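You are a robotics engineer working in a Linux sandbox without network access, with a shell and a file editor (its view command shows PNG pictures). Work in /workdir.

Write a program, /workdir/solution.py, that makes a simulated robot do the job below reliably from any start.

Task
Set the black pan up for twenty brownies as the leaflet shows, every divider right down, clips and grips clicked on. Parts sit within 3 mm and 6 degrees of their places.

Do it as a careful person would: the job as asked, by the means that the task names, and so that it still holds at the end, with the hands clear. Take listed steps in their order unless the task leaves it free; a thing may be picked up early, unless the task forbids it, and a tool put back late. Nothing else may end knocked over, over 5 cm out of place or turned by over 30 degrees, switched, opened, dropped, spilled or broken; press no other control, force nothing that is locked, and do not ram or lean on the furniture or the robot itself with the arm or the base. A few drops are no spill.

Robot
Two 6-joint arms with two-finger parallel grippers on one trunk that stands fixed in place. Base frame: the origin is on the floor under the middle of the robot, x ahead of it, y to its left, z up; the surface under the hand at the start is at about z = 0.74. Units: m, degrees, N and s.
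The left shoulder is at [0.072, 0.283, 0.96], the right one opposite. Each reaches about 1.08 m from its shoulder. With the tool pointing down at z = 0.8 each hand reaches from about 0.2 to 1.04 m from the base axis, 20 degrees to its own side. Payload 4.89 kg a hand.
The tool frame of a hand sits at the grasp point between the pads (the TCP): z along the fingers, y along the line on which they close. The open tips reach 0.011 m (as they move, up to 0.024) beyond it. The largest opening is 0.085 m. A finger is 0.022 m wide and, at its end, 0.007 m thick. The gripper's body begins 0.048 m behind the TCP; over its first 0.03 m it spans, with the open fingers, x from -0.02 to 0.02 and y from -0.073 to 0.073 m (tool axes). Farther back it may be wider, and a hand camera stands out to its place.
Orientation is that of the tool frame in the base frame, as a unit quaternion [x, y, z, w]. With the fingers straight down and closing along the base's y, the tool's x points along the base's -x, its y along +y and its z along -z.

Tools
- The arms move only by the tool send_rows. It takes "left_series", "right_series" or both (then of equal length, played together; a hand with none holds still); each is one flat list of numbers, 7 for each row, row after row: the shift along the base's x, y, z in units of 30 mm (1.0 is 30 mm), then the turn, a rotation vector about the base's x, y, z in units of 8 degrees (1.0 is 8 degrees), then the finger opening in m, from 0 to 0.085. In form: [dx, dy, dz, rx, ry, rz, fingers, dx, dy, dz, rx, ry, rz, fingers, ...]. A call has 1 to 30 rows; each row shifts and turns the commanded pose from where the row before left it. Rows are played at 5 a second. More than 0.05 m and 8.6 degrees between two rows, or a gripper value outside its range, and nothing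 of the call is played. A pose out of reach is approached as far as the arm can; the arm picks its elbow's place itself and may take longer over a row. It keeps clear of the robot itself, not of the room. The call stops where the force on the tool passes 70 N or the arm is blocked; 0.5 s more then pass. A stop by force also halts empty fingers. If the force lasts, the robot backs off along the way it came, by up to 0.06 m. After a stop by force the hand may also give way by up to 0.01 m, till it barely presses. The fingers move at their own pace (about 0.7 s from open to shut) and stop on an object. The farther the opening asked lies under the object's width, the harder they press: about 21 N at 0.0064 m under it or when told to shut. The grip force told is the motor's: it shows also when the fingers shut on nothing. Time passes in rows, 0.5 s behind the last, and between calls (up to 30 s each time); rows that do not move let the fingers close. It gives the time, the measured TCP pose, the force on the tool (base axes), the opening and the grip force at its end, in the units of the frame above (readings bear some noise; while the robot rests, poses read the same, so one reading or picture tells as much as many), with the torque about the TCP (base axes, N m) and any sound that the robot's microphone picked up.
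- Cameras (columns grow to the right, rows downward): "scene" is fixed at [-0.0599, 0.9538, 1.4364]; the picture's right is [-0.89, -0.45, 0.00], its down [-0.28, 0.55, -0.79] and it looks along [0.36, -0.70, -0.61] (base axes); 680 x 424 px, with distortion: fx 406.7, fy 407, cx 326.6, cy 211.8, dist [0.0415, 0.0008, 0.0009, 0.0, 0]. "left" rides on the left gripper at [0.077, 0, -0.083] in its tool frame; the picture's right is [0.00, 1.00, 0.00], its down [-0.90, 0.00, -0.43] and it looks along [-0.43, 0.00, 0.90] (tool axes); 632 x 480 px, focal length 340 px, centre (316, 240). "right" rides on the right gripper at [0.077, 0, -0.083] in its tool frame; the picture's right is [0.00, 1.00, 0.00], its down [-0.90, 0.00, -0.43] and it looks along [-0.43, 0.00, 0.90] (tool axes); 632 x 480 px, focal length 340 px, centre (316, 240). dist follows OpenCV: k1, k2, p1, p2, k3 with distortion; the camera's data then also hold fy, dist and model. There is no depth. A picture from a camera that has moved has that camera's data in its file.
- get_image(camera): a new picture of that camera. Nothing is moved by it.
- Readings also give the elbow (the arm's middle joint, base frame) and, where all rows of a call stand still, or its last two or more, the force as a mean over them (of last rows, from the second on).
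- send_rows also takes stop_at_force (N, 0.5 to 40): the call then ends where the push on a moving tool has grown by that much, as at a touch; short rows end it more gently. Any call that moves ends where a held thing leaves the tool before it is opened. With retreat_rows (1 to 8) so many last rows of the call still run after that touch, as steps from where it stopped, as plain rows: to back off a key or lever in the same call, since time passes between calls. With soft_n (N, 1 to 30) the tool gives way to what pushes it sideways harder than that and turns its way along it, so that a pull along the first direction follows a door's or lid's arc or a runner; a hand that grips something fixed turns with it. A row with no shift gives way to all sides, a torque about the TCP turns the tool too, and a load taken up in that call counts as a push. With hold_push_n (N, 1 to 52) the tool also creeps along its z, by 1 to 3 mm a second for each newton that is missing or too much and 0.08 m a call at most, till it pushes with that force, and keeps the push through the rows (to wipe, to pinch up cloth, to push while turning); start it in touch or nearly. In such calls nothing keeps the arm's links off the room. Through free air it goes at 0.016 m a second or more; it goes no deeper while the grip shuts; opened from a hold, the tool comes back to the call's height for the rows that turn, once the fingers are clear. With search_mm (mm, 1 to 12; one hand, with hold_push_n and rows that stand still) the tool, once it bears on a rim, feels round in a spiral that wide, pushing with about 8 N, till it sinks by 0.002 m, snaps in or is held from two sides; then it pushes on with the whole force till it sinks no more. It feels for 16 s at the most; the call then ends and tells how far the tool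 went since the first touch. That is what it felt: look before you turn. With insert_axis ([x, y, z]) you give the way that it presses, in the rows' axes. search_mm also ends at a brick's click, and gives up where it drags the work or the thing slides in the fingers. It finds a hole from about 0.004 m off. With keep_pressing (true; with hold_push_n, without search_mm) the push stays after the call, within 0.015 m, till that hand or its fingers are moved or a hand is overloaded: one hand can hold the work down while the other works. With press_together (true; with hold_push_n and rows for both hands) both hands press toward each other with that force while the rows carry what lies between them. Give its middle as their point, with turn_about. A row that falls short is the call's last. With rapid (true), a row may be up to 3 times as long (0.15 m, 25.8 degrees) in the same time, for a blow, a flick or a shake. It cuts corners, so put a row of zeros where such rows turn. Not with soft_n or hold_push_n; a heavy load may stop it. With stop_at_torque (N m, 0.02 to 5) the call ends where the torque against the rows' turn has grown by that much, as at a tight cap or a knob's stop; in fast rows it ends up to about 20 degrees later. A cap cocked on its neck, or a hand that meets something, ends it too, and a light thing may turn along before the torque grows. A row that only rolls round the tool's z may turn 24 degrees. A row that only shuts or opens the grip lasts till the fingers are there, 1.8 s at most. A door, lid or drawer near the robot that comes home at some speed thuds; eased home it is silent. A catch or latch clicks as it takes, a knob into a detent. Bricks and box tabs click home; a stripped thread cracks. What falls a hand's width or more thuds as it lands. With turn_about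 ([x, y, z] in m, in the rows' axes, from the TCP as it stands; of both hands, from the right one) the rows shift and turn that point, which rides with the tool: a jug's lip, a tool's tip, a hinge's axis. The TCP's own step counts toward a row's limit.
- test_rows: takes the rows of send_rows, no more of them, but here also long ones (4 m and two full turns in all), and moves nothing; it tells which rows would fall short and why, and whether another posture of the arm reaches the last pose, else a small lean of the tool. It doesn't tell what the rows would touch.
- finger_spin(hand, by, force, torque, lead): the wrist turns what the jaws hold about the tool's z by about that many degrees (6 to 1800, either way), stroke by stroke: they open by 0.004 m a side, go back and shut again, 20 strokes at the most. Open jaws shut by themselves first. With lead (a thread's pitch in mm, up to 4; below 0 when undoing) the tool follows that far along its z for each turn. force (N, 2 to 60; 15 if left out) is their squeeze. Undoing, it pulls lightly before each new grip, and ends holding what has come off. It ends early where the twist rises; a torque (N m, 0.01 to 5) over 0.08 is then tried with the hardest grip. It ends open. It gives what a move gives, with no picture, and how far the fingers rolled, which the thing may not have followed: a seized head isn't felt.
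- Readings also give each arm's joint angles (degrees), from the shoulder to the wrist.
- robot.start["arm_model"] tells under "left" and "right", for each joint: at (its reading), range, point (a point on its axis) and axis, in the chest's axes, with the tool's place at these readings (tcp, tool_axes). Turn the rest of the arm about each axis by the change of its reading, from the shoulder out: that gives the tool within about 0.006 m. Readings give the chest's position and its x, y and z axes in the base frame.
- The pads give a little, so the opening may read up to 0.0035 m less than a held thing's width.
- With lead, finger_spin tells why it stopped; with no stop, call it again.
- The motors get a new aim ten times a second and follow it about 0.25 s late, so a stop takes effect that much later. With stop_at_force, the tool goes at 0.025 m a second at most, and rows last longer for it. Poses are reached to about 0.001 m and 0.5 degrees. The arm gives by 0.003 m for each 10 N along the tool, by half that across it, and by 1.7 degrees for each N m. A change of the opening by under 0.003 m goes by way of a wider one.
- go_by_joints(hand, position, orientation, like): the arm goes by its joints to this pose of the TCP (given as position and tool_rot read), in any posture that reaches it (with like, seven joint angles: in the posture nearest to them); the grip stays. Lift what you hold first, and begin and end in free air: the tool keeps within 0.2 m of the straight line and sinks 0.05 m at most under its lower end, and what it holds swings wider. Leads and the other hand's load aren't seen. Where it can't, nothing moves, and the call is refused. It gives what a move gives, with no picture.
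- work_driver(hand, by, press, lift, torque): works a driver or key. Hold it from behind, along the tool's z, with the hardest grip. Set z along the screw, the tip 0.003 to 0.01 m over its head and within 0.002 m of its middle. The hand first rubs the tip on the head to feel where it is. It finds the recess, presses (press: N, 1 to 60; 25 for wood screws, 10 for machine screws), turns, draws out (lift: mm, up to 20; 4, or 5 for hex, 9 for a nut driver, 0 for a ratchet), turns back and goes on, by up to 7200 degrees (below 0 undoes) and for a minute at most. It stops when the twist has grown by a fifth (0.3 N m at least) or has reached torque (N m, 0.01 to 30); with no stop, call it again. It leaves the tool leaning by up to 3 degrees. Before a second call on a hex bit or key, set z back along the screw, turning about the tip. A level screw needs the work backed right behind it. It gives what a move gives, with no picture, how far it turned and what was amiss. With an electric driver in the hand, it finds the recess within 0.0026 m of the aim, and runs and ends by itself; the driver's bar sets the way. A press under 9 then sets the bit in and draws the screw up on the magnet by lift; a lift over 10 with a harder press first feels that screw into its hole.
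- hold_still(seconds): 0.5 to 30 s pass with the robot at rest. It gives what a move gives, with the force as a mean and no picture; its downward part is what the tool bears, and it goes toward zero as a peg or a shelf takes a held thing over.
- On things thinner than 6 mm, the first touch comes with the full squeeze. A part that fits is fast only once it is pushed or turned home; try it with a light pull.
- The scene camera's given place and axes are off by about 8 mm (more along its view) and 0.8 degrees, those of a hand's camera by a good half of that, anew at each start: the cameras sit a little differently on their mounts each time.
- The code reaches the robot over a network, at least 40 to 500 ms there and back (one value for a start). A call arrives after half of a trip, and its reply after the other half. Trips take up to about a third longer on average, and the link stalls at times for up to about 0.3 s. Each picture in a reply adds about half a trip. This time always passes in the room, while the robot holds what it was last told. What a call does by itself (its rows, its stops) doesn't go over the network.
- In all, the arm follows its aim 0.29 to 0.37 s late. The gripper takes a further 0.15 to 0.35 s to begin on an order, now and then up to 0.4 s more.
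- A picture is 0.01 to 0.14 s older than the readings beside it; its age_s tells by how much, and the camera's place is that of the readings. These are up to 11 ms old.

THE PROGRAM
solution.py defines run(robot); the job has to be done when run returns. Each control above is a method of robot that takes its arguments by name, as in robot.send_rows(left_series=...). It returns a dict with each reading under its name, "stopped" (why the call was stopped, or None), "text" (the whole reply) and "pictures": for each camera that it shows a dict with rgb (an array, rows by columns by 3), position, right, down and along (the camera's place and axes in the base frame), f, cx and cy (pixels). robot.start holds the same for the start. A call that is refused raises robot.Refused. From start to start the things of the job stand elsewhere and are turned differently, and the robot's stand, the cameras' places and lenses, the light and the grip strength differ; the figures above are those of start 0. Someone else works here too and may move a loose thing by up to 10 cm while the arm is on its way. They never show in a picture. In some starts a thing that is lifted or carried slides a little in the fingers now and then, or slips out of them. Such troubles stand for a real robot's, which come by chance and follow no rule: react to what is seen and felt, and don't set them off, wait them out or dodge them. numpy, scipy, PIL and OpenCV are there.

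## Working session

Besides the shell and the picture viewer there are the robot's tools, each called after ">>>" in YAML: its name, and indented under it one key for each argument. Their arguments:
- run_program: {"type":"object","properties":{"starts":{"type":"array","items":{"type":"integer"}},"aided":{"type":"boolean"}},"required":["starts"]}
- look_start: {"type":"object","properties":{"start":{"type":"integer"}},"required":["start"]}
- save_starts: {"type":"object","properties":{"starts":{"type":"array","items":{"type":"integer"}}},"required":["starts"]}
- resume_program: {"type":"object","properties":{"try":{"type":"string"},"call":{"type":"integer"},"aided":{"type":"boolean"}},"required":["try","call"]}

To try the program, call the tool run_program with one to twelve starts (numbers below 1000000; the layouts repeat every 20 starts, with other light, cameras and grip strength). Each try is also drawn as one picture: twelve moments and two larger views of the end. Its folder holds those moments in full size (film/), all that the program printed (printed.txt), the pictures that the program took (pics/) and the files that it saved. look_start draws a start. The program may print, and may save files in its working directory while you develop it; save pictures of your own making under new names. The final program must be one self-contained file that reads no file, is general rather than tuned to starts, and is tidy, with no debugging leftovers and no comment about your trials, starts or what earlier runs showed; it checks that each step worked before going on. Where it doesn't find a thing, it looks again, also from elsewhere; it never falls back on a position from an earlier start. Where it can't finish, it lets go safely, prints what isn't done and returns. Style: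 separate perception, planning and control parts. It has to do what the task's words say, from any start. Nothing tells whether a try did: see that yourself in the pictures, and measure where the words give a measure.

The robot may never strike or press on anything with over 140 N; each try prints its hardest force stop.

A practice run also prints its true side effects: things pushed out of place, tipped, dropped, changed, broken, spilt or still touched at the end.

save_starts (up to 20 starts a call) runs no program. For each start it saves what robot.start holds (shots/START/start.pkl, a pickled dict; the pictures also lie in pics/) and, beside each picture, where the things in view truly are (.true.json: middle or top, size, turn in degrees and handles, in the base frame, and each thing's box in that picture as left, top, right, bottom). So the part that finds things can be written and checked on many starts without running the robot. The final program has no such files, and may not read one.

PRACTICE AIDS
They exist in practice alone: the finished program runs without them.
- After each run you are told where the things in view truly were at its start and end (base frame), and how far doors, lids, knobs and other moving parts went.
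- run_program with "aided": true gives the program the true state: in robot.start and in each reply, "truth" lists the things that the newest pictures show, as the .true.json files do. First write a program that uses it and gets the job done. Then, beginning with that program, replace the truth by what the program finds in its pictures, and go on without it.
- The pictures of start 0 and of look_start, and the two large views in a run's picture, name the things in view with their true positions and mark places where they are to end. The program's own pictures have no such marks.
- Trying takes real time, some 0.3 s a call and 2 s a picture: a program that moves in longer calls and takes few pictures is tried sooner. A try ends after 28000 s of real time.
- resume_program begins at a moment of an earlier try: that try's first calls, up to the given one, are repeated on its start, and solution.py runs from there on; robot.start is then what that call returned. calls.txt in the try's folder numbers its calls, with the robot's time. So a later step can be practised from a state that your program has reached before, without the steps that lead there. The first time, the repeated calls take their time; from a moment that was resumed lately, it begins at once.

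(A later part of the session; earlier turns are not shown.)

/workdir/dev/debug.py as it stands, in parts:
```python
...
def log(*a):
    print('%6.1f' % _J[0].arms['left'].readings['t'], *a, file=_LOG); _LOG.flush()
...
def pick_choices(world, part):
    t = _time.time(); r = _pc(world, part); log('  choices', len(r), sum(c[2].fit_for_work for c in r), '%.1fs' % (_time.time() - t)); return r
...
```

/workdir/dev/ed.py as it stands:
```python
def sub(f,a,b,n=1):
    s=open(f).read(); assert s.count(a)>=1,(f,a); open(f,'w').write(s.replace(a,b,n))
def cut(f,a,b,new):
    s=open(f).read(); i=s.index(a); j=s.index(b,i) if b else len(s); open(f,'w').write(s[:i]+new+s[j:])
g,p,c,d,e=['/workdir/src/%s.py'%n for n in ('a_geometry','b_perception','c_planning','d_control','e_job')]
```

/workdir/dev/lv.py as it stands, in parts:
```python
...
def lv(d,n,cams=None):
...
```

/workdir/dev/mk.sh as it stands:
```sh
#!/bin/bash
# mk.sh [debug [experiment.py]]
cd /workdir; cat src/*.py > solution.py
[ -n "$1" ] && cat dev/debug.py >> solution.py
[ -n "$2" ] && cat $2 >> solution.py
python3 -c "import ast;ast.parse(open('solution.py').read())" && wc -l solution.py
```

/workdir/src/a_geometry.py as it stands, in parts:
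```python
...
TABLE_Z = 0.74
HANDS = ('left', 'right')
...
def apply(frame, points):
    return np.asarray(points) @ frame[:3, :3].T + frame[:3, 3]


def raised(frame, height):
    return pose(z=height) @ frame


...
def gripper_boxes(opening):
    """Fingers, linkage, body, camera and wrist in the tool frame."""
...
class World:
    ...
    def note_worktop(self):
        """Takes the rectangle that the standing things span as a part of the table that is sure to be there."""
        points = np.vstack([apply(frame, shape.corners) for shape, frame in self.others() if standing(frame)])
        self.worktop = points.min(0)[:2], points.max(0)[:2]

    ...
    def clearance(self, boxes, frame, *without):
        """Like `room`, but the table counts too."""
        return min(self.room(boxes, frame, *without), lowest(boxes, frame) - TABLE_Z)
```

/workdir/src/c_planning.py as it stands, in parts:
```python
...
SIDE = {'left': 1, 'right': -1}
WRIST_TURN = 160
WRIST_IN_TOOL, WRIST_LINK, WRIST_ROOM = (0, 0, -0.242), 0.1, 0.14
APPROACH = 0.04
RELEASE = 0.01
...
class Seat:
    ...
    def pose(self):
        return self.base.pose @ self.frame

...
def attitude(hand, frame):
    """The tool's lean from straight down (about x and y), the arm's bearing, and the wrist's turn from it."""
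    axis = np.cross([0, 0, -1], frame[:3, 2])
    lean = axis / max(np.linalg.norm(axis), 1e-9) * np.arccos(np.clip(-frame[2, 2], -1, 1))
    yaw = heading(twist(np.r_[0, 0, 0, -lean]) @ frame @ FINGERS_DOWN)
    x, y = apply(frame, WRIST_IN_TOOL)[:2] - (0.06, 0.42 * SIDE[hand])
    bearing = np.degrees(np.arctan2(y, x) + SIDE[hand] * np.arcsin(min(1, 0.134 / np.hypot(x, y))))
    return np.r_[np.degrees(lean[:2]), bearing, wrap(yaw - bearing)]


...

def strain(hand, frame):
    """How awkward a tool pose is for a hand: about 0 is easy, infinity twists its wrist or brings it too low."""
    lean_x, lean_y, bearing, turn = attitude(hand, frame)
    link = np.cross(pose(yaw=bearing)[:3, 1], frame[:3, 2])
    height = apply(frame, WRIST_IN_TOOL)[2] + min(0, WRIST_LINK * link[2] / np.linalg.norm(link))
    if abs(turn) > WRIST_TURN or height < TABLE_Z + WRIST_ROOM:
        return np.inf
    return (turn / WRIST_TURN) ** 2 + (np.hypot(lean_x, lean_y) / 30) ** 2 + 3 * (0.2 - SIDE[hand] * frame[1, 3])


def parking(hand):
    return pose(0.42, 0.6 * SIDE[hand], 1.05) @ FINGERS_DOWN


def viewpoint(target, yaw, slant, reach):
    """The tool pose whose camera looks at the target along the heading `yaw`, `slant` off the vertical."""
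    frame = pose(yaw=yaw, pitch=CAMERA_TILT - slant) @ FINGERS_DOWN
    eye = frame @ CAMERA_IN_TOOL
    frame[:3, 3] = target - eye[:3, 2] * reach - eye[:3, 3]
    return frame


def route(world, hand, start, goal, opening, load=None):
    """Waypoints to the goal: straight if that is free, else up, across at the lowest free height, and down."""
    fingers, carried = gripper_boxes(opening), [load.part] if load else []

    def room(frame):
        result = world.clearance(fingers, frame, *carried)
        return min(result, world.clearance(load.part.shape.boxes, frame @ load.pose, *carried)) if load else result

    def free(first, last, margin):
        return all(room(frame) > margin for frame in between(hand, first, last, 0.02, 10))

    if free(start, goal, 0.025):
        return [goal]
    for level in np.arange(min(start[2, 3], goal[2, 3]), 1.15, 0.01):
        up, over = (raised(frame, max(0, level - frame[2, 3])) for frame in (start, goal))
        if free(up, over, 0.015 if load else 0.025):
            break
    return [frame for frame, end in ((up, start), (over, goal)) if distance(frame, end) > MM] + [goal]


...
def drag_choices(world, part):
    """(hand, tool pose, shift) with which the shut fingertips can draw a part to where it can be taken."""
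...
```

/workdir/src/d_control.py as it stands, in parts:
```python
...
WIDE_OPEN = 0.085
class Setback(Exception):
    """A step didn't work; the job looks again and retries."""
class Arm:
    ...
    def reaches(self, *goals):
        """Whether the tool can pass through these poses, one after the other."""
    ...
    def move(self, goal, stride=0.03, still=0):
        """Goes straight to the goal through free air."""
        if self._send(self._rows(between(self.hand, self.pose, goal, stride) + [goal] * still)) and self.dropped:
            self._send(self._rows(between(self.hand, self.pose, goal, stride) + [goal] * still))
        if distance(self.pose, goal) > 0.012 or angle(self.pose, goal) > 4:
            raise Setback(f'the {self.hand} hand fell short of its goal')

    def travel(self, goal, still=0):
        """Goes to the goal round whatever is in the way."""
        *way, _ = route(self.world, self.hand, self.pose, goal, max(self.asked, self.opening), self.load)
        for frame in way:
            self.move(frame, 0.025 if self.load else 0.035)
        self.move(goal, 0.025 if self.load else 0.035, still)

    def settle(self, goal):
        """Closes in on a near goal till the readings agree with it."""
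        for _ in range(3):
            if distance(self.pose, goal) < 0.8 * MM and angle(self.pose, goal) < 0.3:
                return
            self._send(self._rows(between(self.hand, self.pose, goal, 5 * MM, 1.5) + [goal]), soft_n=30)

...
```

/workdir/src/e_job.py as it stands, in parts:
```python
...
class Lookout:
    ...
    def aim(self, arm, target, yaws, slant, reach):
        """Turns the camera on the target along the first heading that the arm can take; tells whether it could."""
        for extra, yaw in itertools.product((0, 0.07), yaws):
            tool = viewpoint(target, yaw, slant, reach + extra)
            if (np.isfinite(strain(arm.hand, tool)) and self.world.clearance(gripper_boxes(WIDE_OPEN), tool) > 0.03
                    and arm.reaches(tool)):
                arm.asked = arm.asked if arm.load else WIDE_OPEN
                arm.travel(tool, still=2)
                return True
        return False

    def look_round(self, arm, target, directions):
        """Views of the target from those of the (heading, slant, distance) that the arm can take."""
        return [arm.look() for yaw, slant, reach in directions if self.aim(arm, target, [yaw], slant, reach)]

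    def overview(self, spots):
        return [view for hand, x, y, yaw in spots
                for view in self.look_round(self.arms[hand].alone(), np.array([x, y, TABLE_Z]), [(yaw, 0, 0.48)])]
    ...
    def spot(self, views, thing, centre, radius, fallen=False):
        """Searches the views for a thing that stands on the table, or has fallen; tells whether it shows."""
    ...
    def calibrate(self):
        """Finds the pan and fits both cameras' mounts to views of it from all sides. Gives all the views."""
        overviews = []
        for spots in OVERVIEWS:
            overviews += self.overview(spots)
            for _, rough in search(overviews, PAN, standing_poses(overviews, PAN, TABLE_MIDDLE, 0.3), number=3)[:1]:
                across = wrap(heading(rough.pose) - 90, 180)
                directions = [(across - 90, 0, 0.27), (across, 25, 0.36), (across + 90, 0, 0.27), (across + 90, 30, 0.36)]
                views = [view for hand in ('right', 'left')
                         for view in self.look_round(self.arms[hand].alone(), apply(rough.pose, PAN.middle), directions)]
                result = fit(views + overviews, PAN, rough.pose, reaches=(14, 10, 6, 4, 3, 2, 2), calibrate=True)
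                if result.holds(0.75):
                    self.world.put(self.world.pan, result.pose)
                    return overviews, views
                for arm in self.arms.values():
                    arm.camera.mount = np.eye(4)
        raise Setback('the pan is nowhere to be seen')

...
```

```bash
cd /workdir; cat > /tmp/e.py <<'E'
exec(open('/workdir/dev/ed.py').read())
sub(c,'''WRIST_TURN = 160
WRIST_IN_TOOL, WRIST_LINK, WRIST_ROOM = (0, 0, -0.242), 0.1, 0.14
''','''SHOULDER_AXIS = {hand: np.array([0.06, 0.42 * SIDE[hand], 0.96]) for hand in HANDS}
WRIST_IN_TOOL, WRIST_LINK, WRIST_OFFSET = (0, 0, -0.242), 0.1, 0.134
MOST_TURN, MOST_STRETCH, LOWEST_WRIST = 160, 0.78, TABLE_Z + 0.14
''')
sub(c,'''    x, y = apply(frame, WRIST_IN_TOOL)[:2] - (0.06, 0.42 * SIDE[hand])
    bearing = np.degrees(np.arctan2(y, x) + SIDE[hand] * np.arcsin(min(1, 0.134 / np.hypot(x, y))))''','''    x, y, _ = apply(frame, WRIST_IN_TOOL) - SHOULDER_AXIS[hand]
    bearing = np.degrees(np.arctan2(y, x) + SIDE[hand] * np.arcsin(min(1, WRIST_OFFSET / np.hypot(x, y))))''')
cut(c,'def strain(','def parking(','''def forearm_end(hand, frame):
    """How far ahead of the shoulder and above it the forearm ends."""
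    ahead, aside, up = pose(yaw=attitude(hand, frame)[2])[:3, :3].T
    link = np.cross(aside, frame[:3, 2])
    end = apply(frame, WRIST_IN_TOOL) + WRIST_LINK * link / np.linalg.norm(link) - SHOULDER_AXIS[hand]
    return end @ ahead, end @ up


def strain(hand, frame):
    """How awkward a tool pose is for a hand: about 0 is easy, infinity is too twisted, too far or too low."""
    lean_x, lean_y, _, turn = attitude(hand, frame)
    ahead, above = forearm_end(hand, frame)
    height = min(apply(frame, WRIST_IN_TOOL)[2], SHOULDER_AXIS[hand][2] + above)
    if abs(turn) > MOST_TURN or np.hypot(ahead, above) > MOST_STRETCH or height < LOWEST_WRIST:
        return np.inf
    return (turn / MOST_TURN) ** 2 + (np.hypot(lean_x, lean_y) / 30) ** 2 + 3 * (0.2 - SIDE[hand] * frame[1, 3])


def drawn_in(hand, frame):
    """The pose, brought as much nearer to the shoulder as keeps the elbow bent."""
    ahead, above = forearm_end(hand, frame)
    excess = max(0, ahead - np.sqrt(max(0, MOST_STRETCH ** 2 - above ** 2)))
    return pose(*apply(pose(yaw=attitude(hand, frame)[2]), [-excess, 0, 0])) @ frame


''')
sub(c,"up, over = (raised(frame, max(0, level - frame[2, 3])) for frame in (start, goal))","up, over = (drawn_in(hand, raised(frame, max(0, level - frame[2, 3]))) for frame in (start, goal))")
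cut(d,'    def travel(self','    def settle(','''    def way_to(self, goal):
        """Waypoints that lead round whatever is in the way; None if the arm cannot follow them."""
        way = route(self.world, self.hand, self.pose, goal, max(self.asked, self.opening), self.load)
        return way if self.reaches(*way) else None

    def follow(self, way, still=0):
        for frame in way:
            self.move(frame, 0.025 if self.load else 0.035, still if frame is way[-1] else 0)

    def travel(self, goal, still=0):
        way = self.way_to(goal)
        if way is None:
            raise Setback(f'the {self.hand} hand has no way to its goal')
        self.follow(way, still)

''')
cut(e,'''        for extra, yaw in itertools.product((0, 0.07), yaws):''','''    def look_round(''','''        arm.asked = arm.asked if arm.load else WIDE_OPEN
        for extra, yaw in itertools.product((0, 0.07), yaws):
            tool = viewpoint(target, yaw, slant, reach + extra)
            if np.isfinite(strain(arm.hand, tool)) and self.world.clearance(gripper_boxes(WIDE_OPEN), tool) > 0.03:
                way = arm.way_to(tool)
                if way:
                    arm.follow(way, still=2)
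                    return True
        return False

''')
sub(e,"(across + 90, 0, 0.27), (across + 90, 30, 0.36)]","(across + 90, 12, 0.27), (across + 90, 30, 0.36)]")
E
python3 /tmp/e.py; cat > /tmp/a.py <<'E'
exec(open('/workdir/dev/lv.py').read())
v=lv('025_start3',30); w=v.world
v=lv('025_start3',26); w=v.world; th=w.things[10]
th.pose=pose(.5488,.3359,.75,8,0,90)@pose(z=-.008); th.lost=False; w.note_worktop()
t=time.time(); print(len(pick_choices(w,th)), time.time()-t)
for hand,tool,shift in itertools.islice(drag_choices(w,th),3): print(hand,tool[:3,3]*1000,attitude(hand,tool),shift*1000,'%.1fs'%(time.time()-t))
E
python3 /tmp/a.py
```

```text
0 0.2522554397583008
```

```bash
cd /workdir; sed -i 's/w.note_worktop()/w.worktop=(np.array([.25,-.3]),np.array([.9,.65]))/' /tmp/a.py; python3 /tmp/a.py; dev/mk.sh d dev/x_drop.py; cat >> dev/debug.py <<'E'
    import resource; log('RSS', resource.getrusage(resource.RUSAGE_SELF).ru_maxrss // 1024, 'CPU %.0f' % _time.process_time())
E
cat > dev/s.sh <<'E'
#!/bin/bash
# short summary of runs
for d in /workdir/runs/$1*; do echo "## $(basename $d)"; grep "TRIAL\|DROP\|wipe\|spot.*True)\|STOP\|SETB\|Error\|held F\|inspect\|_on False\|_in False\|press False\|down at\|hand_over\|RSS\|choices 0" $d/log.txt | sed 's/pics.*True)//' | cut -c1-${2:-150}; tail -1 $d/printed.txt; done
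E
chmod +x dev/s.sh; dev/mk.sh d dev/x_drop.py
```

```text
0 0.25597214698791504
left [548.8  346.04 786.4 ] [-25.    0.   19.2  70.8] [35.  0.  0.] 1.1s
left [560.29 347.66 786.4 ] [-25.     0.    18.93  71.07] [35.  0.  0.] 1.1s
left [537.31 344.43 786.4 ] [-25.     0.    19.48  70.52] [35.  0.  0.] 1.1s
1779 solution.py
1780 solution.py
```

>>> run_program:
  starts: [1,2,7,9]
  aided: true

```text
start 1: the program ran to its end; ended at 1338 s after 809 calls; force stops 0; side effects: none; picture: runs/027_start1/film.png
truly, at the start (base frame, m): square-cornered baking pan middle [0.466, 0.176, 0.768], turned -94.0 degrees; lifting insert middle [0.488, 0.582, 0.78], turned -36.0 degrees; long divider middle [0.533, -0.164, 0.768], turned -107.0 degrees; long divider middle [0.565, -0.174, 0.768], turned -107.0 degrees; long divider middle [0.596, -0.183, 0.768], turned -107.0 degrees; short divider middle [0.407, -0.126, 0.768], turned -107.0 degrees; short divider middle [0.438, -0.136, 0.768], turned -107.0 degrees; short divider middle [0.47, -0.145, 0.768], turned -107.0 degrees; short divider middle [0.502, -0.155, 0.768], turned -107.0 degrees; rim clip middle [0.271, 0.245, 0.748], turned -180.0 degrees; handle grip middle [0.286, 0.324, 0.749], turned -151.0 degrees; rim clip middle [0.224, 0.107, 0.748], turned 126.0 degrees; handle grip middle [0.253, 0.009, 0.749], turned 92.0 degrees; leaflet middle [0.734, 0.206, 0.873], turned -87.0 degrees; strip holder middle [0.502, -0.155, 0.751], turned -107.0 degrees
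truly, at the end (base frame, m): square-cornered baking pan middle [0.466, 0.176, 0.768], turned -94.0 degrees; lifting insert middle [0.466, 0.177, 0.787], turned -94.0 degrees; long divider middle [0.421, 0.181, 0.77], turned -94.0 degrees; long divider middle [0.467, 0.177, 0.77], turned -94.0 degrees; long divider middle [0.513, 0.174, 0.77], turned -94.0 degrees; short divider middle [0.462, 0.109, 0.77], turned 176.0 degrees; short divider middle [0.465, 0.155, 0.77], turned 176.0 degrees; short divider middle [0.469, 0.201, 0.77], turned 176.0 degrees; short divider middle [0.472, 0.246, 0.77], turned 175.0 degrees; rim clip middle [0.37, 0.183, 0.799], turned 86.0 degrees; handle grip middle [0.478, 0.328, 0.797], turned 86.0 degrees; rim clip middle [0.562, 0.168, 0.799], turned 86.0 degrees; handle grip middle [0.454, 0.024, 0.797], turned 86.0 degrees
Setback: injected drop
Setback: the insert is not where it was
Setback: injected drop
Setback: the long divider is nowhere to be seen
Setback: injected drop
Setback: the short divider slipped out of the fingers
Setback: injected drop
Setback: injected drop
The pan is set up.

start 2: the program ran to its end; ended at 1179 s after 938 calls; force stops 0; side effects: none; picture: runs/027_start2/film.png
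truly, at the start (base frame, m): square-cornered baking pan middle [0.467, 0.15, 0.768], turned -95.0 degrees; lifting insert middle [0.464, 0.493, 0.78], turned 80.0 degrees; long divider middle [0.465, -0.218, 0.768], turned -111.0 degrees; long divider middle [0.495, -0.23, 0.768], turned -111.0 degrees; long divider middle [0.526, -0.242, 0.768], turned -111.0 degrees; short divider middle [0.341, -0.171, 0.768], turned -111.0 degrees; short divider middle [0.372, -0.183, 0.768], turned -111.0 degrees; short divider middle [0.403, -0.194, 0.768], turned -111.0 degrees; short divider middle [0.434, -0.206, 0.768], turned -111.0 degrees; rim clip middle [0.263, 0.217, 0.748], turned -179.0 degrees; handle grip middle [0.29, 0.354, 0.749], turned -16.0 degrees; rim clip middle [0.245, 0.165, 0.748], turned -18.0 degrees; handle grip middle [0.259, 0.043, 0.749], turned 160.0 degrees; strip holder middle [0.434, -0.206, 0.751], turned -111.0 degrees; leaflet middle [0.732, 0.064, 0.873], turned -82.0 degrees
truly, at the end (base frame, m): square-cornered baking pan middle [0.467, 0.15, 0.768], turned -95.0 degrees; lifting insert middle [0.467, 0.152, 0.787], turned 85.0 degrees; long divider middle [0.422, 0.156, 0.77], turned -95.0 degrees; long divider middle [0.468, 0.151, 0.77], turned -95.0 degrees; long divider middle [0.514, 0.147, 0.77], turned -95.0 degrees; short divider middle [0.466, 0.129, 0.77], turned 175.0 degrees; short divider middle [0.461, 0.083, 0.77], turned 175.0 degrees; short divider middle [0.47, 0.174, 0.77], turned 175.0 degrees; short divider middle [0.474, 0.22, 0.77], turned 175.0 degrees; rim clip middle [0.371, 0.159, 0.799], turned 85.0 degrees; handle grip middle [0.29, 0.354, 0.749], turned -16.0 degrees; rim clip middle [0.562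, 0.141, 0.799], turned -95.0 degrees; handle grip middle [0.259, 0.043, 0.749], turned 160.0 degrees
Setback: injected drop
Setback: injected drop
Setback: injected drop
Setback: injected drop
Setback: the rim clip is not where it was
Setback: the left hand has no way to its goal
Setback: the left hand has no way to its goal
Setback: the left hand has no way to its goal
Setback: the left hand has no way to its goal
Setback: the left hand has no way to its goal
Setback: the left hand has no way to its goal
Setback: the left hand has no way to its goal
Setback: the left hand has no way to its goal
Setback: the left hand has no way to its goal
Setback: the left hand has no way to its goal
Not done: handle grip, handle grip

start 7: the program ran to its end; ended at 2103 s after 982 calls; force stops 0; side effects: none; picture: runs/027_start7/film.png
truly, at the start (base frame, m): square-cornered baking pan middle [0.553, 0.136, 0.768], turned -94.0 degrees; lifting insert middle [0.543, 0.542, 0.78], turned 89.0 degrees; long divider middle [0.623, -0.188, 0.768], turned -84.0 degrees; long divider middle [0.656, -0.184, 0.768], turned -84.0 degrees; long divider middle [0.689, -0.18, 0.768], turned -84.0 degrees; short divider middle [0.492, -0.202, 0.768], turned -84.0 degrees; short divider middle [0.525, -0.199, 0.768], turned -84.0 degrees; short divider middle [0.558, -0.195, 0.768], turned -84.0 degrees; short divider middle [0.59, -0.191, 0.768], turned -84.0 degrees; rim clip middle [0.348, 0.175, 0.748], turned -168.0 degrees; handle grip middle [0.388, 0.307, 0.749], turned -18.0 degrees; rim clip middle [0.345, 0.104, 0.748], turned -57.0 degrees; handle grip middle [0.337, 0.0, 0.749], turned 1.0 degrees; leaflet middle [0.79, 0.207, 0.873], turned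 -93.0 degrees; strip holder middle [0.59, -0.191, 0.751], turned -84.0 degrees
truly, at the end (base frame, m): square-cornered baking pan middle [0.553, 0.136, 0.768], turned -94.0 degrees; lifting insert middle [0.554, 0.138, 0.787], turned 86.0 degrees; long divider middle [0.509, 0.141, 0.77], turned -94.0 degrees; long divider middle [0.555, 0.138, 0.77], turned -94.0 degrees; long divider middle [0.6, 0.134, 0.77], turned -94.0 degrees; short divider middle [0.56, 0.206, 0.77], turned 176.0 degrees; short divider middle [0.556, 0.161, 0.77], turned 176.0 degrees; short divider middle [0.553, 0.114, 0.77], turned 176.0 degrees; short divider middle [0.549, 0.069, 0.77], turned 176.0 degrees; handle grip middle [0.564, 0.288, 0.799], turned -94.0 degrees; rim clip middle [0.648, 0.129, 0.799], turned -94.0 degrees
Setback: injected drop
Setback: injected drop
Setback: injected drop
Setback: injected drop
Setback: injected drop
Setback: the handle grip is nowhere to be seen
Setback: the handle grip is nowhere to be seen
Setback: the handle grip is nowhere to be seen
Setback: the handle grip is nowhere to be seen
Setback: the handle grip is nowhere to be seen
Setback: the handle grip is nowhere to be seen
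Setback: the handle grip is nowhere to be seen
Setback: the handle grip is nowhere to be seen
Setback: the handle grip is nowhere to be seen
Not done: handle grip, handle grip

start 9: the program ran to its end; ended at 1668 s after 981 calls; force stops 0; side effects: none; picture: runs/027_start9/film.png
truly, at the start (base frame, m): square-cornered baking pan middle [0.444, 0.137, 0.768], turned -97.0 degrees; lifting insert middle [0.462, 0.461, 0.78], turned 179.0 degrees; long divider middle [0.526, -0.206, 0.768], turned -84.0 degrees; long divider middle [0.559, -0.203, 0.768], turned -84.0 degrees; long divider middle [0.592, -0.199, 0.768], turned -84.0 degrees; short divider middle [0.395, -0.219, 0.768], turned -84.0 degrees; short divider middle [0.428, -0.216, 0.768], turned -84.0 degrees; short divider middle [0.461, -0.213, 0.768], turned -84.0 degrees; short divider middle [0.493, -0.209, 0.768], turned -84.0 degrees; rim clip middle [0.251, 0.21, 0.748], turned -50.0 degrees; handle grip middle [0.246, 0.302, 0.749], turned -71.0 degrees; rim clip middle [0.232, 0.128, 0.748], turned 178.0 degrees; handle grip middle [0.337, -0.1, 0.749], turned 1.0 degrees; leaflet middle [0.737, 0.163, 0.873], turned -86.0 degrees; strip holder middle [0.493, -0.209, 0.751], turned -84.0 degrees
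truly, at the end (base frame, m): 
Setback: injected drop
Setback: injected drop
Setback: injected drop
Setback: injected drop
Setback: injected drop
Setback: the handle grip does not go in
Setback: the handle grip has to be taken afresh
Setback: the handle grip does not go in
Setback: the handle grip has to be taken afresh
Setback: the handle grip does not go in
Setback: the handle grip has to be taken afresh
Setback: the handle grip does not go in
Setback: the handle grip has to be taken afresh
Setback: the handle grip does not go in
Not done: handle grip
```

```bash
cd /workdir; dev/s.sh 027
```

```text
## 027_start1
 119.7 DROP insert share 0.50 [481.2 334.8 859.7]
 119.7 SETBACK in fill injected drop
 140.7   spot insert True 0.96/1555 0.96/1555 err [0.9 0.  0. ] yaw -0.1 tilt 14.8/15 64s  [486.9 408.  817. ]
 201.1   down at [560. 550. 780.]
 211.3   held False 0.0001 32.8 None [-0.1, 0.2, 0.2]
 211.3 SETBACK in lose the insert is not where it was
 236.1   spot insert True 0.96/1552 0.95/1550 err [ 0.2 -0.1 -0. ] yaw -0.3 tilt 0.0/0 22s  [636.2 533.9 780. ]
 431.0 DROP long divider share 0.44 [552.    4.1 837.4]
 431.0 SETBACK in fill injected drop
 448.4   spot long divider False 0.59/894 0.56/719 err [-11.   42.1  63.4] yaw 1.8 tilt 0.3/7 18s  [552.    4.1 837.4]
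 448.4   spot long divider False 0.59/894 0.56/719 err [-11.   42.1  63.4] yaw 1.8 tilt 0.3/7 27s  [552.    4.1 837.4]
 491.8   spot long divider False 1.00/193 1.00/162 err [-11.   42.1  63.4] yaw 1.8 tilt 0.3/7 13s  [552.    4.1 837.4]
 518.6   spot long divider False 1.00/289 1.00/256 err [-11.   42.1  63.4] yaw 1.8 tilt 0.3/7 36s  [552.    4.1 837.4]
 518.6 SETBACK in find the long divider is nowhere to be seen
 571.5   spot long divider True 0.88/954 0.82/934 err [ 0.4  0.2 -0.1] yaw 0.5 tilt 7.1/7 20s  [563.4 -37.8 773.9]
 644.4   inspect 0.96/364 [0.8 0.  0.2 0.  0.  0. ] err [0.6 0.3 0. ] yaw 0.1 tilt 0.1/0
 776.7 DROP short divider share 0.87 [468.1 199.9 828.5]
 776.7 SETBACK in fill injected drop
 802.9   spot short divider True 0.95/648 0.95/659 err [-0.4 -1.1 -0. ] yaw -0.2 tilt 0.0/0 18s  [468.6 199.9 770. ]
 860.5 SETBACK in move the short divider slipped out of the fingers
 882.8   spot short divider True 0.83/770 0.77/765 err [ 1.4 -0.   0.3] yaw 0.3 tilt 2.1/0 18s  [ 501.4 -161.   768.3]
 945.9   inspect 0.99/282 [0.6 0.  0.1 0.  0.1 0. ] err [ 0.3  0.1 -0.2] yaw 0.1 tilt 0.3/0
 994.3 DROP rim clip share 0.66 [355.9 192.  821.9]
 994.3 SETBACK in fill injected drop
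1012.3   spot rim clip True 0.99/495 0.99/495 err [ 0.5  0.1 -0. ] yaw -0.4 tilt 0.0/0 16s  [338.5 202.1 748. ]
1145.5 DROP handle grip share 0.59 [441.1 327.2 860. ]
1145.5 SETBACK in fill injected drop
1165.3   spot handle grip True 0.98/656 0.96/655 err [0.4 0.2 0. ] yaw 0.1 tilt 179.8/180 23s  [348.4 327.2 749. ]
1206.3  hand_over [-40.7  -0.  -14.8 -75.2] [49.1  0.  11.7 78.3] at [20.4  0.  24.3]
1216.5   inspect 0.97/30 [-1.3  0.   0.2 -0.   0.3 -0. ] err [-0.2  0.5 -0.5] yaw 0.2 tilt 108.7/109
1247.0   down at [ 315. -150.  749.]
1337.8 RSS 402 CPU 389
The pan is set up.
## 027_start2
 120.7 DROP insert share 0.70 [466.6 188.  860.5]
 120.7 SETBACK in fill injected drop
 140.9   spot insert True 0.97/1525 0.97/1524 err [0.4 0.1 0.1] yaw 0.0 tilt 0.2/0 51s  [466.4 192.1 837.1]
 202.6   down at [595. 445. 780.]
 278.3 DROP long divider share 0.61 [429.9  75.  869.6]
 278.3 SETBACK in fill injected drop
 300.5   spot long divider True 0.93/812 0.93/811 err [ 0.3 -0.2  0.6] yaw -0.5 tilt 76.5/77 27s  [421.3 -17.2 806.6]
 365.4   inspect 0.95/355 [ 0.2  0.  -0.1  0.  -0.3  0. ] err [-0.2  0.2  0.2] yaw -0.2 tilt 0.6/1
 639.0 DROP short divider share 0.74 [474.3 220.1 869.7]
 639.0 SETBACK in fill injected drop
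 665.2   spot short divider True 0.65/1073 0.65/1073 err [ 0.5 -0.6  0.7] yaw 0.2 tilt 90.0/90 28s  [467.5 153.4 791.7]
 716.3  hand_over [-47.   -4.1 -10.8  15.9] [42.6  3.9 14.2 20.8] at [-0.   0.  46.5]
 757.0   inspect 0.98/283 [-0.3  0.  -1.   0.  -1.2  0. ] err [ 0.3 -0.2 -0.1] yaw 0.1 tilt 1.6/2
 806.2 DROP rim clip share 0.69 [361.9 163.4 823.2]
 806.2 SETBACK in fill injected drop
 824.4   spot rim clip True 0.99/380 0.99/444 err [ 0.2 -0.3 -0. ] yaw 0.3 tilt 0.0/0 16s  [348.2 170.7 748. ]
 846.5   choices 0 0 0.4s
 862.5   wipe [-16.8  29.6  -8.8] [0.8, -2.9, 6.0] None
 865.7 SETBACK in lose the rim clip is not where it was
 882.5   spot rim clip True 1.00/439 1.00/439 err [ 0.4 -0.1  0. ] yaw 0.5 tilt 0.0/0 12s  [338.4 261.9 748. ]
 996.5 SETBACK in grasp the left hand has no way to its goal
1016.1 SETBACK in grasp the left hand has no way to its goal
1035.3 SETBACK in grasp the left hand has no way to its goal
1053.8 SETBACK in grasp the left hand has no way to its goal
1072.6 SETBACK in grasp the left hand has no way to its goal
1092.3 SETBACK in grasp the left hand has no way to its goal
1111.6 SETBACK in grasp the left hand has no way to its goal
1131.8 SETBACK in grasp the left hand has no way to its goal
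1152.6 SETBACK in grasp the left hand has no way to its goal
1172.5 SETBACK in grasp the left hand has no way to its goal
1178.8 RSS 401 CPU 273
Not done: handle grip, handle grip
## 027_start7
 124.3 DROP insert share 0.28 [545.5 427.1 859.9]
 124.3 SETBACK in fill injected drop
 146.7   spot insert True 0.94/1582 0.93/1584 err [0.7 0.4 0. ] yaw -0.0 tilt 0.0/0 67s  [543.7 477.4 780. ]
 224.6   lean_in False [-1.8  0.  13.6  0.1 -0.1 -0.1] 
 241.8   lean_in False [-1.9  0.3 47.1  0.  -0.8  0.1] 
 294.0 DROP long divider share 0.31 [585.4 -79.1 868.3]
 294.0 SETBACK in fill injected drop
 319.4   spot long divider True 0.80/948 0.79/947 err [  1.1 -11.2   2.3] yaw -0.0 tilt 9.9/10 30s  [ 598.1 -120.2  781.3]
 393.1   inspect 0.96/345 0.95/339 [12.   0.  -0.4  0.   0.2  0. ] err [ 0.7 -0.5 -0.4] yaw -0.2 tilt 0.3/0
 597.6 DROP short divider share 0.63 [556.   77.1 868.4]
 597.6 SETBACK in fill injected drop
 625.0   spot short divider True 0.64/1090 0.64/1088 err [0.5 0.4 0.1] yaw 0.2 tilt 95.9/95 16s  [546.5  52.4 795.1]
 671.1  hand_over [ 47.   -4.   10.7 -15.8] [-42.6   3.9 -14.2 -20.8] at [-0.   0.  46.5]
 714.2   inspect 0.89/282 [-0.6  0.  -0.   0.   0.3  0. ] err [0.7 0.2 0. ] yaw -0.2 tilt 0.3/0
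 853.9 DROP rim clip share 0.11 [356.  172.9 817.5]
 853.9 SETBACK in fill injected drop
 876.1   spot rim clip True 0.99/537 0.98/537 err [ 0.8  0.5 -0. ] yaw 0.0 tilt 0.0/0 15s  [346.8 181.5 748. ]
 994.9 DROP handle grip share 0.92 [562.6 288.4 823.4]
 994.9 SETBACK in fill injected drop
1018.7   spot handle grip False 0.89/635 0.88/673 err [-1.4  0.4 24.4] yaw -0.2 tilt 0.1/0 12s  [562.6 288.4 823.4]
1018.7   spot handle grip False 0.89/635 0.88/673 err [-1.4  0.4 24.4] yaw -0.2 tilt 0.1/0 12s  [562.6 288.4 823.4]
1061.3   spot handle grip False 0.85/152 0.77/130 err [-1.4  0.4 24.4] yaw -0.2 tilt 0.1/0 5s  [562.6 288.4 823.4]
1081.6   spot handle grip True 0.91/304 0.89/305 err [-2.6 -1.6  4.4] yaw -0.6 tilt 44.1/0 12s  [561.4 286.4 803.4]
1115.8   spot handle grip False 0.91/685 0.91/685 err [-2.6 -1.6  4.4] yaw -0.6 tilt 44.1/0 14s  [561.4 286.4 803.4]
1115.8   spot handle grip False 0.91/685 0.91/685 err [-2.6 -1.6  4.4] yaw -0.6 tilt 44.1/0 15s  [561.4 286.4 803.4]
1115.8 SETBACK in find the handle grip is nowhere to be seen
1172.4   spot handle grip False 0.94/687 0.93/688 err [-2.6 -1.6  4.4] yaw -0.6 tilt 44.1/0 19s  [561.4 286.4 803.4]
1172.4   spot handle grip False 0.94/687 0.93/688 err [-2.6 -1.6  4.4] yaw -0.6 tilt 44.1/0 19s  [561.4 286.4 803.4]
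1215.7   spot handle grip False 0.83/154 0.62/152 err [-2.6 -1.6  4.4] yaw -0.6 tilt 44.1/0 5s  [561.4 286.4 803.4]
1234.8   spot handle grip False 0.96/26 0.81/317 err [-2.6 -1.6  4.4] yaw -0.6 tilt 44.1/0 13s  [561.4 286.4 803.4]
1234.8 SETBACK in find the handle grip is nowhere to be seen
1270.7   spot handle grip False 0.89/659 0.88/617 err [-2.6 -1.6  4.4] yaw -0.6 tilt 44.1/0 15s  [561.4 286.4 803.4]
1270.7   spot handle grip False 0.89/659 0.88/617 err [-2.6 -1.6  4.4] yaw -0.6 tilt 44.1/0 14s  [561.4 286.4 803.4]
1312.7   spot handle grip True 0.86/125 0.85/155 err [ 0.3  0.7 -2. ] yaw -0.3 tilt 0.0/0 5s  [564.3 288.7 797. ]
1344.4   spot handle grip False 0.86/627 0.86/689 err [ 0.3  0.7 -2. ] yaw -0.3 tilt 0.0/0 17s  [564.3 288.7 797. ]
1344.4   spot handle grip False 0.86/627 0.86/689 err [ 0.3  0.7 -2. ] yaw -0.3 tilt 0.0/0 14s  [564.3 288.7 797. ]
1394.1   spot handle grip False 0.84/250 0.83/309 err [ 0.3  0.7 -2. ] yaw -0.3 tilt 0.0/0 14s  [564.3 288.7 797. ]
1394.1 SETBACK in find the handle grip is nowhere to be seen
1430.6   spot handle grip False 0.86/689 0.86/628 err [ 0.3  0.7 -2. ] yaw -0.3 tilt 0.0/0 16s  [564.3 288.7 797. ]
1430.6   spot handle grip False 0.86/689 0.86/628 err [ 0.3  0.7 -2. ] yaw -0.3 tilt 0.0/0 11s  [564.3 288.7 797. ]
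1473.1   spot handle grip True 0.88/151 0.88/151 err [ 0.2  0.6 -2. ] yaw -0.3 tilt 0.0/0 7s  [564.2 288.6 797. ]
1506.8   spot handle grip False 0.89/687 0.89/687 err [ 0.2  0.6 -2. ] yaw -0.3 tilt 0.0/0 12s  [564.2 288.6 797. ]
1506.8   spot handle grip False 0.89/687 0.89/687 err [ 0.2  0.6 -2. ] yaw -0.3 tilt 0.0/0 14s  [564.2 288.6 797. ]
1557.0   spot handle grip False 0.78/311 0.77/291 err [ 0.2  0.6 -2. ] yaw -0.3 tilt 0.0/0 14s  [564.2 288.6 797. ]
1557.0 SETBACK in find the handle grip is nowhere to be seen
1589.2   spot handle grip False 0.85/546 0.85/546 err [ 0.2  0.6 -2. ] yaw -0.3 tilt 0.0/0 14s  [564.2 288.6 797. ]
1589.2   spot handle grip False 0.85/546 0.85/546 err [ 0.2  0.6 -2. ] yaw -0.3 tilt 0.0/0 13s  [564.2 288.6 797. ]
1629.4   spot handle grip False 0.84/152 0.84/122 err [ 0.2  0.6 -2. ] yaw -0.3 tilt 0.0/0 6s  [564.2 288.6 797. ]
1650.0   spot handle grip False 0.80/295 0.79/316 err [ 0.2  0.6 -2. ] yaw -0.3 tilt 0.0/0 11s  [564.2 288.6 797. ]
1650.0 SETBACK in find the handle grip is nowhere to be seen
1683.3   spot handle grip False 0.85/667 0.84/631 err [ 0.2  0.6 -2. ] yaw -0.3 tilt 0.0/0 12s  [564.2 288.6 797. ]
1683.3   spot handle grip False 0.85/667 0.84/631 err [ 0.2  0.6 -2. ] yaw -0.3 tilt 0.0/0 13s  [564.2 288.6 797. ]
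1725.7   spot handle grip True 0.95/109 0.95/128 err [-1.4 -3.4  1.3] yaw -1.0 tilt 74.5/0 6s  [562.6 284.6 800.3]
1758.9   spot handle grip False 0.88/644 0.88/648 err [-1.4 -3.4  1.3] yaw -1.0 tilt 74.5/0 17s  [562.6 284.6 800.3]
1758.9   spot handle grip False 0.88/644 0.88/648 err [-1.4 -3.4  1.3] yaw -1.0 tilt 74.5/0 15s  [562.6 284.6 800.3]
1809.0   spot handle grip False 0.94/308 0.81/292 err [-1.4 -3.4  1.3] yaw -1.0 tilt 74.5/0 9s  [562.6 284.6 800.3]
1809.0 SETBACK in find the handle grip is nowhere to be seen
1839.8   spot handle grip False 0.89/644 0.88/642 err [-1.4 -3.4  1.3] yaw -1.0 tilt 74.5/0 13s  [562.6 284.6 800.3]
1839.8   spot handle grip False 0.89/644 0.88/642 err [-1.4 -3.4  1.3] yaw -1.0 tilt 74.5/0 14s  [562.6 284.6 800.3]
1882.7   spot handle grip False 0.88/149 0.71/136 err [-1.4 -3.4  1.3] yaw -1.0 tilt 74.5/0 4s  [562.6 284.6 800.3]
1901.8   spot handle grip False 0.86/21 0.83/317 err [-1.4 -3.4  1.3] yaw -1.0 tilt 74.5/0 9s  [562.6 284.6 800.3]
1901.8 SETBACK in find the handle grip is nowhere to be seen
1933.6   spot handle grip False 0.85/582 0.83/613 err [-1.4 -3.4  1.3] yaw -1.0 tilt 74.5/0 16s  [562.6 284.6 800.3]
1933.6   spot handle grip False 0.85/582 0.83/613 err [-1.4 -3.4  1.3] yaw -1.0 tilt 74.5/0 14s  [562.6 284.6 800.3]
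1975.5   spot handle grip False 0.90/105 0.64/117 err [-1.4 -3.4  1.3] yaw -1.0 tilt 74.5/0 4s  [562.6 284.6 800.3]
1994.5   spot handle grip False 0.91/313 0.88/310 err [-1.4 -3.4  1.3] yaw -1.0 tilt 74.5/0 11s  [562.6 284.6 800.3]
1994.5 SETBACK in find the handle grip is nowhere to be seen
2028.4   spot handle grip False 0.89/691 0.88/691 err [-1.4 -3.4  1.3] yaw -1.0 tilt 74.5/0 16s  [562.6 284.6 800.3]
2028.4   spot handle grip False 0.89/691 0.88/691 err [-1.4 -3.4  1.3] yaw -1.0 tilt 74.5/0 17s  [562.6 284.6 800.3]
2070.9   spot handle grip False 0.90/133 0.69/35 err [-1.4 -3.4  1.3] yaw -1.0 tilt 74.5/0 3s  [562.6 284.6 800.3]
2089.0   spot handle grip False 0.88/260 0.82/309 err [-1.4 -3.4  1.3] yaw -1.0 tilt 74.5/0 12s  [562.6 284.6 800.3]
2089.0 SETBACK in find the handle grip is nowhere to be seen
2103.2 RSS 399 CPU 845
Not done: handle grip, handle grip
## 027_start9
 123.6 DROP insert share 0.24 [478.8 368.3 859.5]
 123.6 SETBACK in fill injected drop
 147.5   spot insert True 0.88/1629 0.88/1629 err [0.4 0.6 0.7] yaw 0.1 tilt 15.4/15 65s  [487.4 402.6 803.7]
 209.7   down at [455. 445. 780.]
 283.4     STOPPED right stopped in row 8 (right hand): the held thing left the tool; the commanded pose is now the measured one
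 284.8 DROP long divider share 0.80 [ 521.8 -172.2  839. ]
 284.8 SETBACK in fill injected drop
 309.9   spot long divider True 0.85/998 0.81/980 err [0.3 0.5 1.3] yaw -0.0 tilt 8.3/8 32s  [ 525.3 -204.5  777.3]
 380.2   inspect 0.88/360 [ 0.4  0.  -1.   0.   0.1  0. ] err [ 0.1  0.  -0.3] yaw 0.2 tilt 0.4/0
 585.1 DROP short divider share 0.76 [446.2 160.1 866.8]
 585.1 SETBACK in fill injected drop
 613.0   spot short divider True 0.73/833 0.72/732 err [-1.2 -0.1  2.6] yaw 0.2 tilt 0.4/0 16s  [443.8 145.9 791.6]
 674.3   inspect 0.61/287 0.61/287 [ 1.1  0.  -1.3  0.   0.8  0. ] err [ 0.7 -0.5  1. ] yaw 0.1 tilt 0.7/0
 813.2 DROP rim clip share 0.34 [293.6 185.5 814.3]
 813.2 SETBACK in fill injected drop
 833.4   spot rim clip True 0.99/504 0.99/504 err [ 0.1 -0.1  0. ] yaw 0.2 tilt 0.0/0 19s  [261.1 205.9 748. ]
 923.9   click_on False [-0.   0.5 14.3  0.2  0.2  0. ] 
 935.1   click_on False [ 0.6 -0.1 15.2 -0.2 -0.1  0. ] 
1018.2 DROP handle grip share 0.61 [404.7 -32.1 821.5]
1018.2 SETBACK in fill injected drop
1037.2   spot handle grip True 0.99/577 0.98/490 err [ 0.4 -0.5  0.6] yaw 0.1 tilt 87.6/90 14s  [422.4 -78.5 751.6]
1079.2  hand_over [-46.7  -2.3 -12.5  30. ] [47.1  2.6 13.   4.6] at [-6.1  0.  28.6]
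1087.9   inspect 0.59/81 0.59/80 [-0.6 -0.5  0.   0.   0.   0.6] err [-0.2  0.1  0.2] yaw 0.6 tilt 45.2/134
1119.3   down at [420. -80. 749.]
1162.2   click_on False [-0.2  0.8 18.   0.1  0.  -0.2] 
1169.6   click_on False [-0.2 -0.5 18.   0.1  0.  -0.2] 
1178.1   click_on False [ 0.5 -0.2 17.8  0.1  0.  -0.2] 
1186.8   click_on False [-0.   0.4 18.3  0.1  0.  -0.2] 
1195.1   click_on False [-0.1 -0.2 17.9  0.1  0.  -0.2] 
1196.3 SETBACK in fill the handle grip does not go in
1227.3   down at [ 315. -255.  749.]
1227.3 SETBACK in fill the handle grip has to be taken afresh
1274.4   click_on False [ 0.5  0.3 18.   0.2  0.1 -0. ] 
1282.8   click_on False [ 0.6  0.1 18.  -0.3 -0.1 -0. ] 
1291.5   click_on False [ 0.1  0.1 18.3  0.1  0.  -0. ] 
1300.1   click_on False [ 1.  -0.1 17.8 -0.3 -0.1 -0. ] 
1311.4   click_on False [ 0.2  0.2 17.9 -0.3 -0.1 -0. ] 
1312.6 SETBACK in fill the handle grip does not go in
1342.8   down at [ 315. -255.  749.]
1342.8 SETBACK in fill the handle grip has to be taken afresh
1387.6   click_on False [-0.6 -0.2 18.3 -0.1 -0.  -0.1] 
1396.2   click_on False [ 0.6  0.7 17.8 -0.1 -0.  -0.1] 
1404.9   click_on False [-0.1 -0.3 18.4 -0.1 -0.  -0.1] 
1413.4   click_on False [ 0.4  0.3 18.5 -0.1 -0.  -0.1] 
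1421.9   click_on False [ 0.  -0.5 18.4 -0.1 -0.  -0.1] 
1422.9 SETBACK in fill the handle grip does not go in
1452.8   down at [ 315. -255.  749.]
1452.8 SETBACK in fill the handle grip has to be taken afresh
1497.7   click_on False [ 0.4  0.2 18.3 -0.2 -0.   0.2] 
1506.3   click_on False [ 0.  -0.3 18.3 -0.2  0.1  0.2] 
1517.3   click_on False [ 0.1 -0.  18.1 -0.2  0.1  0.2] 
1525.9   click_on False [ 0.1  0.2 18.3  0.1 -0.1  0.2] 
1537.0   click_on False [-0.   0.  18.4  0.1 -0.1  0.2] 
1538.0 SETBACK in fill the handle grip does not go in
1568.8   down at [ 315. -255.  749.]
1568.8 SETBACK in fill the handle grip has to be taken afresh
1611.1   click_on False [ 0.3 -0.2 17.9  0.  -0.2 -0.5] 
1620.0   click_on False [ 0.1  0.3 18.2  0.  -0.2  0.1] 
1628.5   click_on False [ 0.9  0.2 18.  -0.2 -0.2  0.1] 
1637.0   click_on False [-0.2  0.2 18.3 -0.3 -0.2 -0. ] 
1647.9   click_on False [-0.  -0.3 17.8 -0.3 -0.1 -0. ] 
1649.1 SETBACK in fill the handle grip does not go in
1663.4   down at [420. -80. 749.]
1667.8 RSS 399 CPU 265
Not done: handle grip
```

```bash
cd /workdir/runs; awk '$1>960 && $1<1000' 027_start2/log.txt | cut -c1-180 | head -24; grep -n " 99[0-9]\.\| 98[0-9]\." 027_start2/calls.txt | tail; grep -h "lean_in" 01[56]*/log.txt 02*/log.txt | awk '{print $3, $0}' | sed 's/[][]/ /g' | awk '{printf "%s:%s ", substr($1,1,1), $7}'; echo; awk '$1>205 && $1<260' 027_start7/log.txt | grep -v pic | cut -c1-150 | head -30
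```

```text
 960.2   held True 0.0199 22.7 [-0.1  0.   0.2  0.   0.2  0. ] [-0.5, -0.6, 0.5]
 960.2    pic 91 left
 960.2   confirm rim clip 0.91/44 err [ 0.6 -0.5  0. ] yaw 0.2 tilt 0.3/0
 962.3     feel 15 False [ 0.4  0.1 -0.   0.   0.   0. ] [0.1, 0.3, -0.2] [-0.01, -0.03, 0.0]
 968.7    pic 92 left
 968.7   confirm pan 0.95/40 err [-0.   0.1  2.3] yaw -0.2 tilt 0.0/0
 972.3     settle 3.6s [-0.5  0.2 -0.1 -0.2  0.3 -0.2]
 975.1     feel 9 True [-0.2 -0.3 -9.  -0.   0.  -0.1] [-1.0, 1.0, -7.5] [-0.09, 0.03, -0.03]
 975.1   click_on True [-0.1  0.3  1.  -0.  -0.   0.1] snap
 982.5    pic 93 left
 982.5   correct pan True 1.00/189 [ 0.1  0.2 -0.  -0.   0.  -0. ] err [-0.2  0.3  2.3] yaw -0.2 tilt 0.0/0
 982.5   correct insert True 1.00/184 [-0.1  0.1  0.   0.   0.  -0. ] err [ 0.3 -0.6 -0. ] yaw -0.2 tilt 0.0/0
 982.5   confirm rim clip 0.86/90 err [ 0.6  0.5 -0. ] yaw -0.2 tilt 0.0/0
 982.5 == fill handle grip [152.4   0.   48. ]
 982.5   choices 218 218 1.4s
 982.5     no reach left [480.7 302.  814.5] [-0.  -0.   2.2 -7.4]
 982.5     no reach left [480.7 302.  814.5] [-0.  -0.   2.2 -7.4]
 982.5     no reach left [480.7 302.  814.5] [-0.  -0.   2.2 -7.4]
 988.6     no reach right [480.7 302.  814.5] [ -0.   -0.   50.5 -55.8]
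 988.6     no reach right [480.7 302.  814.5] [ -0.   -0.   50.5 124.2]
 988.6     no reach left [497.4 300.5 814.5] [-0.  -0.   1.9 -7.1]
 988.6     no reach left [463.9 303.6 814.5] [-0.  -0.   2.5 -7.7]
 988.6     no reach left [480.7 302.  814.5] [-0.  -0.   2.2 -7.4]
 988.6     no reach left [503.5 300.  816.6] [ 1.4 14.9  0.9 -6.2]
620:620 992.8 s test_rows
621:621 992.9 s test_rows
622:622 993.0 s test_rows
623:623 993.0 s test_rows
624:624 993.1 s test_rows
625:625 993.2 s test_rows
626:626 996.5 s send_rows
627:627 996.6 s get_image
628:628 996.9 s test_rows
629:629 998.6 s send_rows
T:1.4 T:-0. T:4.6 T:1.5 T:0.1 T:-0.1 F:51. T:1.8 T:3.2 T:-0. T:1.2 T:0.1 T:4.7 T:1.5 F:73.6 T:1.5 T:0.3 T:0.1 T:1.1 T:0.1 T:0.4 F:15.8 T:2. T:0.3 T:-0.1 T:0.2 T:1.7 T:0. T:-0.3 T:0.3 T:9. T:-0.1 T:-0.1 T:0.4 T:1.4 T:0.2 T:0.3 T:-0.2 F:28.3 F:56. T:11.8 T:6. T:-0.1 T:0. T:3.1 T:7.4 F:13.2 T:6. T:1.5 T:1.5 F:54.5 F:54.1 T:1.6 T:1.7 T:-1.1 T:-0.2 T:0.5 T:1.4 T:0.6 T:0.1 T:-0.4 F:13.6 F:47.1 T:2.6 T:-0.3 T:-0.1 T:-0. T:6.8 T:4.7 T:0.1 T:-0.1 
 206.8   confirm pan 0.99/87 err [0.1 0.3 2.4] yaw -0.3 tilt 0.0/0
 210.5     settle 3.7s [-0.2  0.1 -0.3 -0.2  0.1 -0.1]
 213.3     feel 2 False [-0.1  0.3  0.3  0.1 -0.4 -0.1] [-0.5, 0.3, -3.0] [0.33, 0.01, -0.01]
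 214.9     feel 3 False [ 0.2 -0.  -0.3 -0.  -0.1 -0.1] [1.7, -0.6, -3.2] [0.26, -0.05, 0.21]
 216.5     feel 2 False [-0.3 -0.6  0.1  0.1 -0.   0.1] [1.7, 0.5, -3.2] [0.29, -0.12, 0.22]
 219.1     feel 2.2 True [ 1.3  3.6  0.1 -0.   0.1  0.2] [0.9, 0.2, -2.5] [0.4, -0.07, 0.14]
 222.1     feel 3 False [-0.3  0.9  0.7  0.1  0.2  0.1] [-0.2, -1.2, -2.7] [0.37, -0.03, 0.01]
 224.6     feel 4 True [ -0.3   0.6 -17.8  -0.1   0.1   0.1] [0.1, 0.3, -2.0] [0.35, -0.03, -0.01]
 224.6   lean_in False [-1.8  0.  13.6  0.1 -0.1 -0.1] 
 228.0     feel 8 False [ 0.2  0.2 -0.5 -0.  -0.1 -0. ] [0.7, -0.2, -2.9] [0.37, -0.03, -0.03]
 230.0     settle 2.0s [-0.1  0.1  0.1 -0.2  0.1 -0.1]
 232.9     feel 2 False [-0.3 -0.2  0.4 -0.2  0.1 -0.1] [-0.1, 0.2, -4.0] [0.33, -0.02, -0.01]
 234.5     feel 3 False [-0.3  0.2 -0.2  0.4 -0.1 -0.4] [0.9, 0.0, -3.3] [0.34, -0.17, 0.15]
 236.3     feel 2 False [ 0.   0.  -0.4  0.3 -0.4 -0.2] [2.0, 0.1, -1.9] [0.22, -0.17, 0.35]
 238.8     feel 2.2 True [ 0.8  4.1 -0.1 -0.2 -0.4 -0.1] [1.1, 0.4, -3.0] [0.37, -0.12, 0.07]
 241.8     feel 3 True [ 0.3 -1.1 -4.5 -0.8  0.  -0.1] [0.6, 0.1, -2.6] [0.34, -0.09, 0.01]
 241.8   lean_in False [-1.9  0.3 47.1  0.  -0.8  0.1] 
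 243.6     feel 8 False [-0.3  0.5  0.   0.   0.1  0.1] [-0.3, 0.4, -3.0] [0.34, -0.06, -0.02]
 248.1     settle 4.5s [-0.   0.  -0.5  0.3 -0.  -0.2]
 250.9     feel 2 False [-0.1 -0.1  0.1 -0.1 -0.1 -0.2] [0.6, -0.2, -2.1] [0.23, -0.05, 0.02]
 252.5     feel 3 False [ 0.1 -0.2  0.6 -0.4  0.2  0.2] [1.0, 0.0, -3.1] [0.33, -0.04, 0.13]
 254.1     feel 2 False [-0.1  0.4 -0.4  0.2 -0.1  0.3] [0.9, -0.3, -3.3] [0.34, -0.03, 0.03]
 256.9     feel 2.2 True [ 0.6  4.  -0.3  0.2  0.1 -0. ] [0.4, 0.5, -2.6] [0.37, -0.03, -0.05]
```

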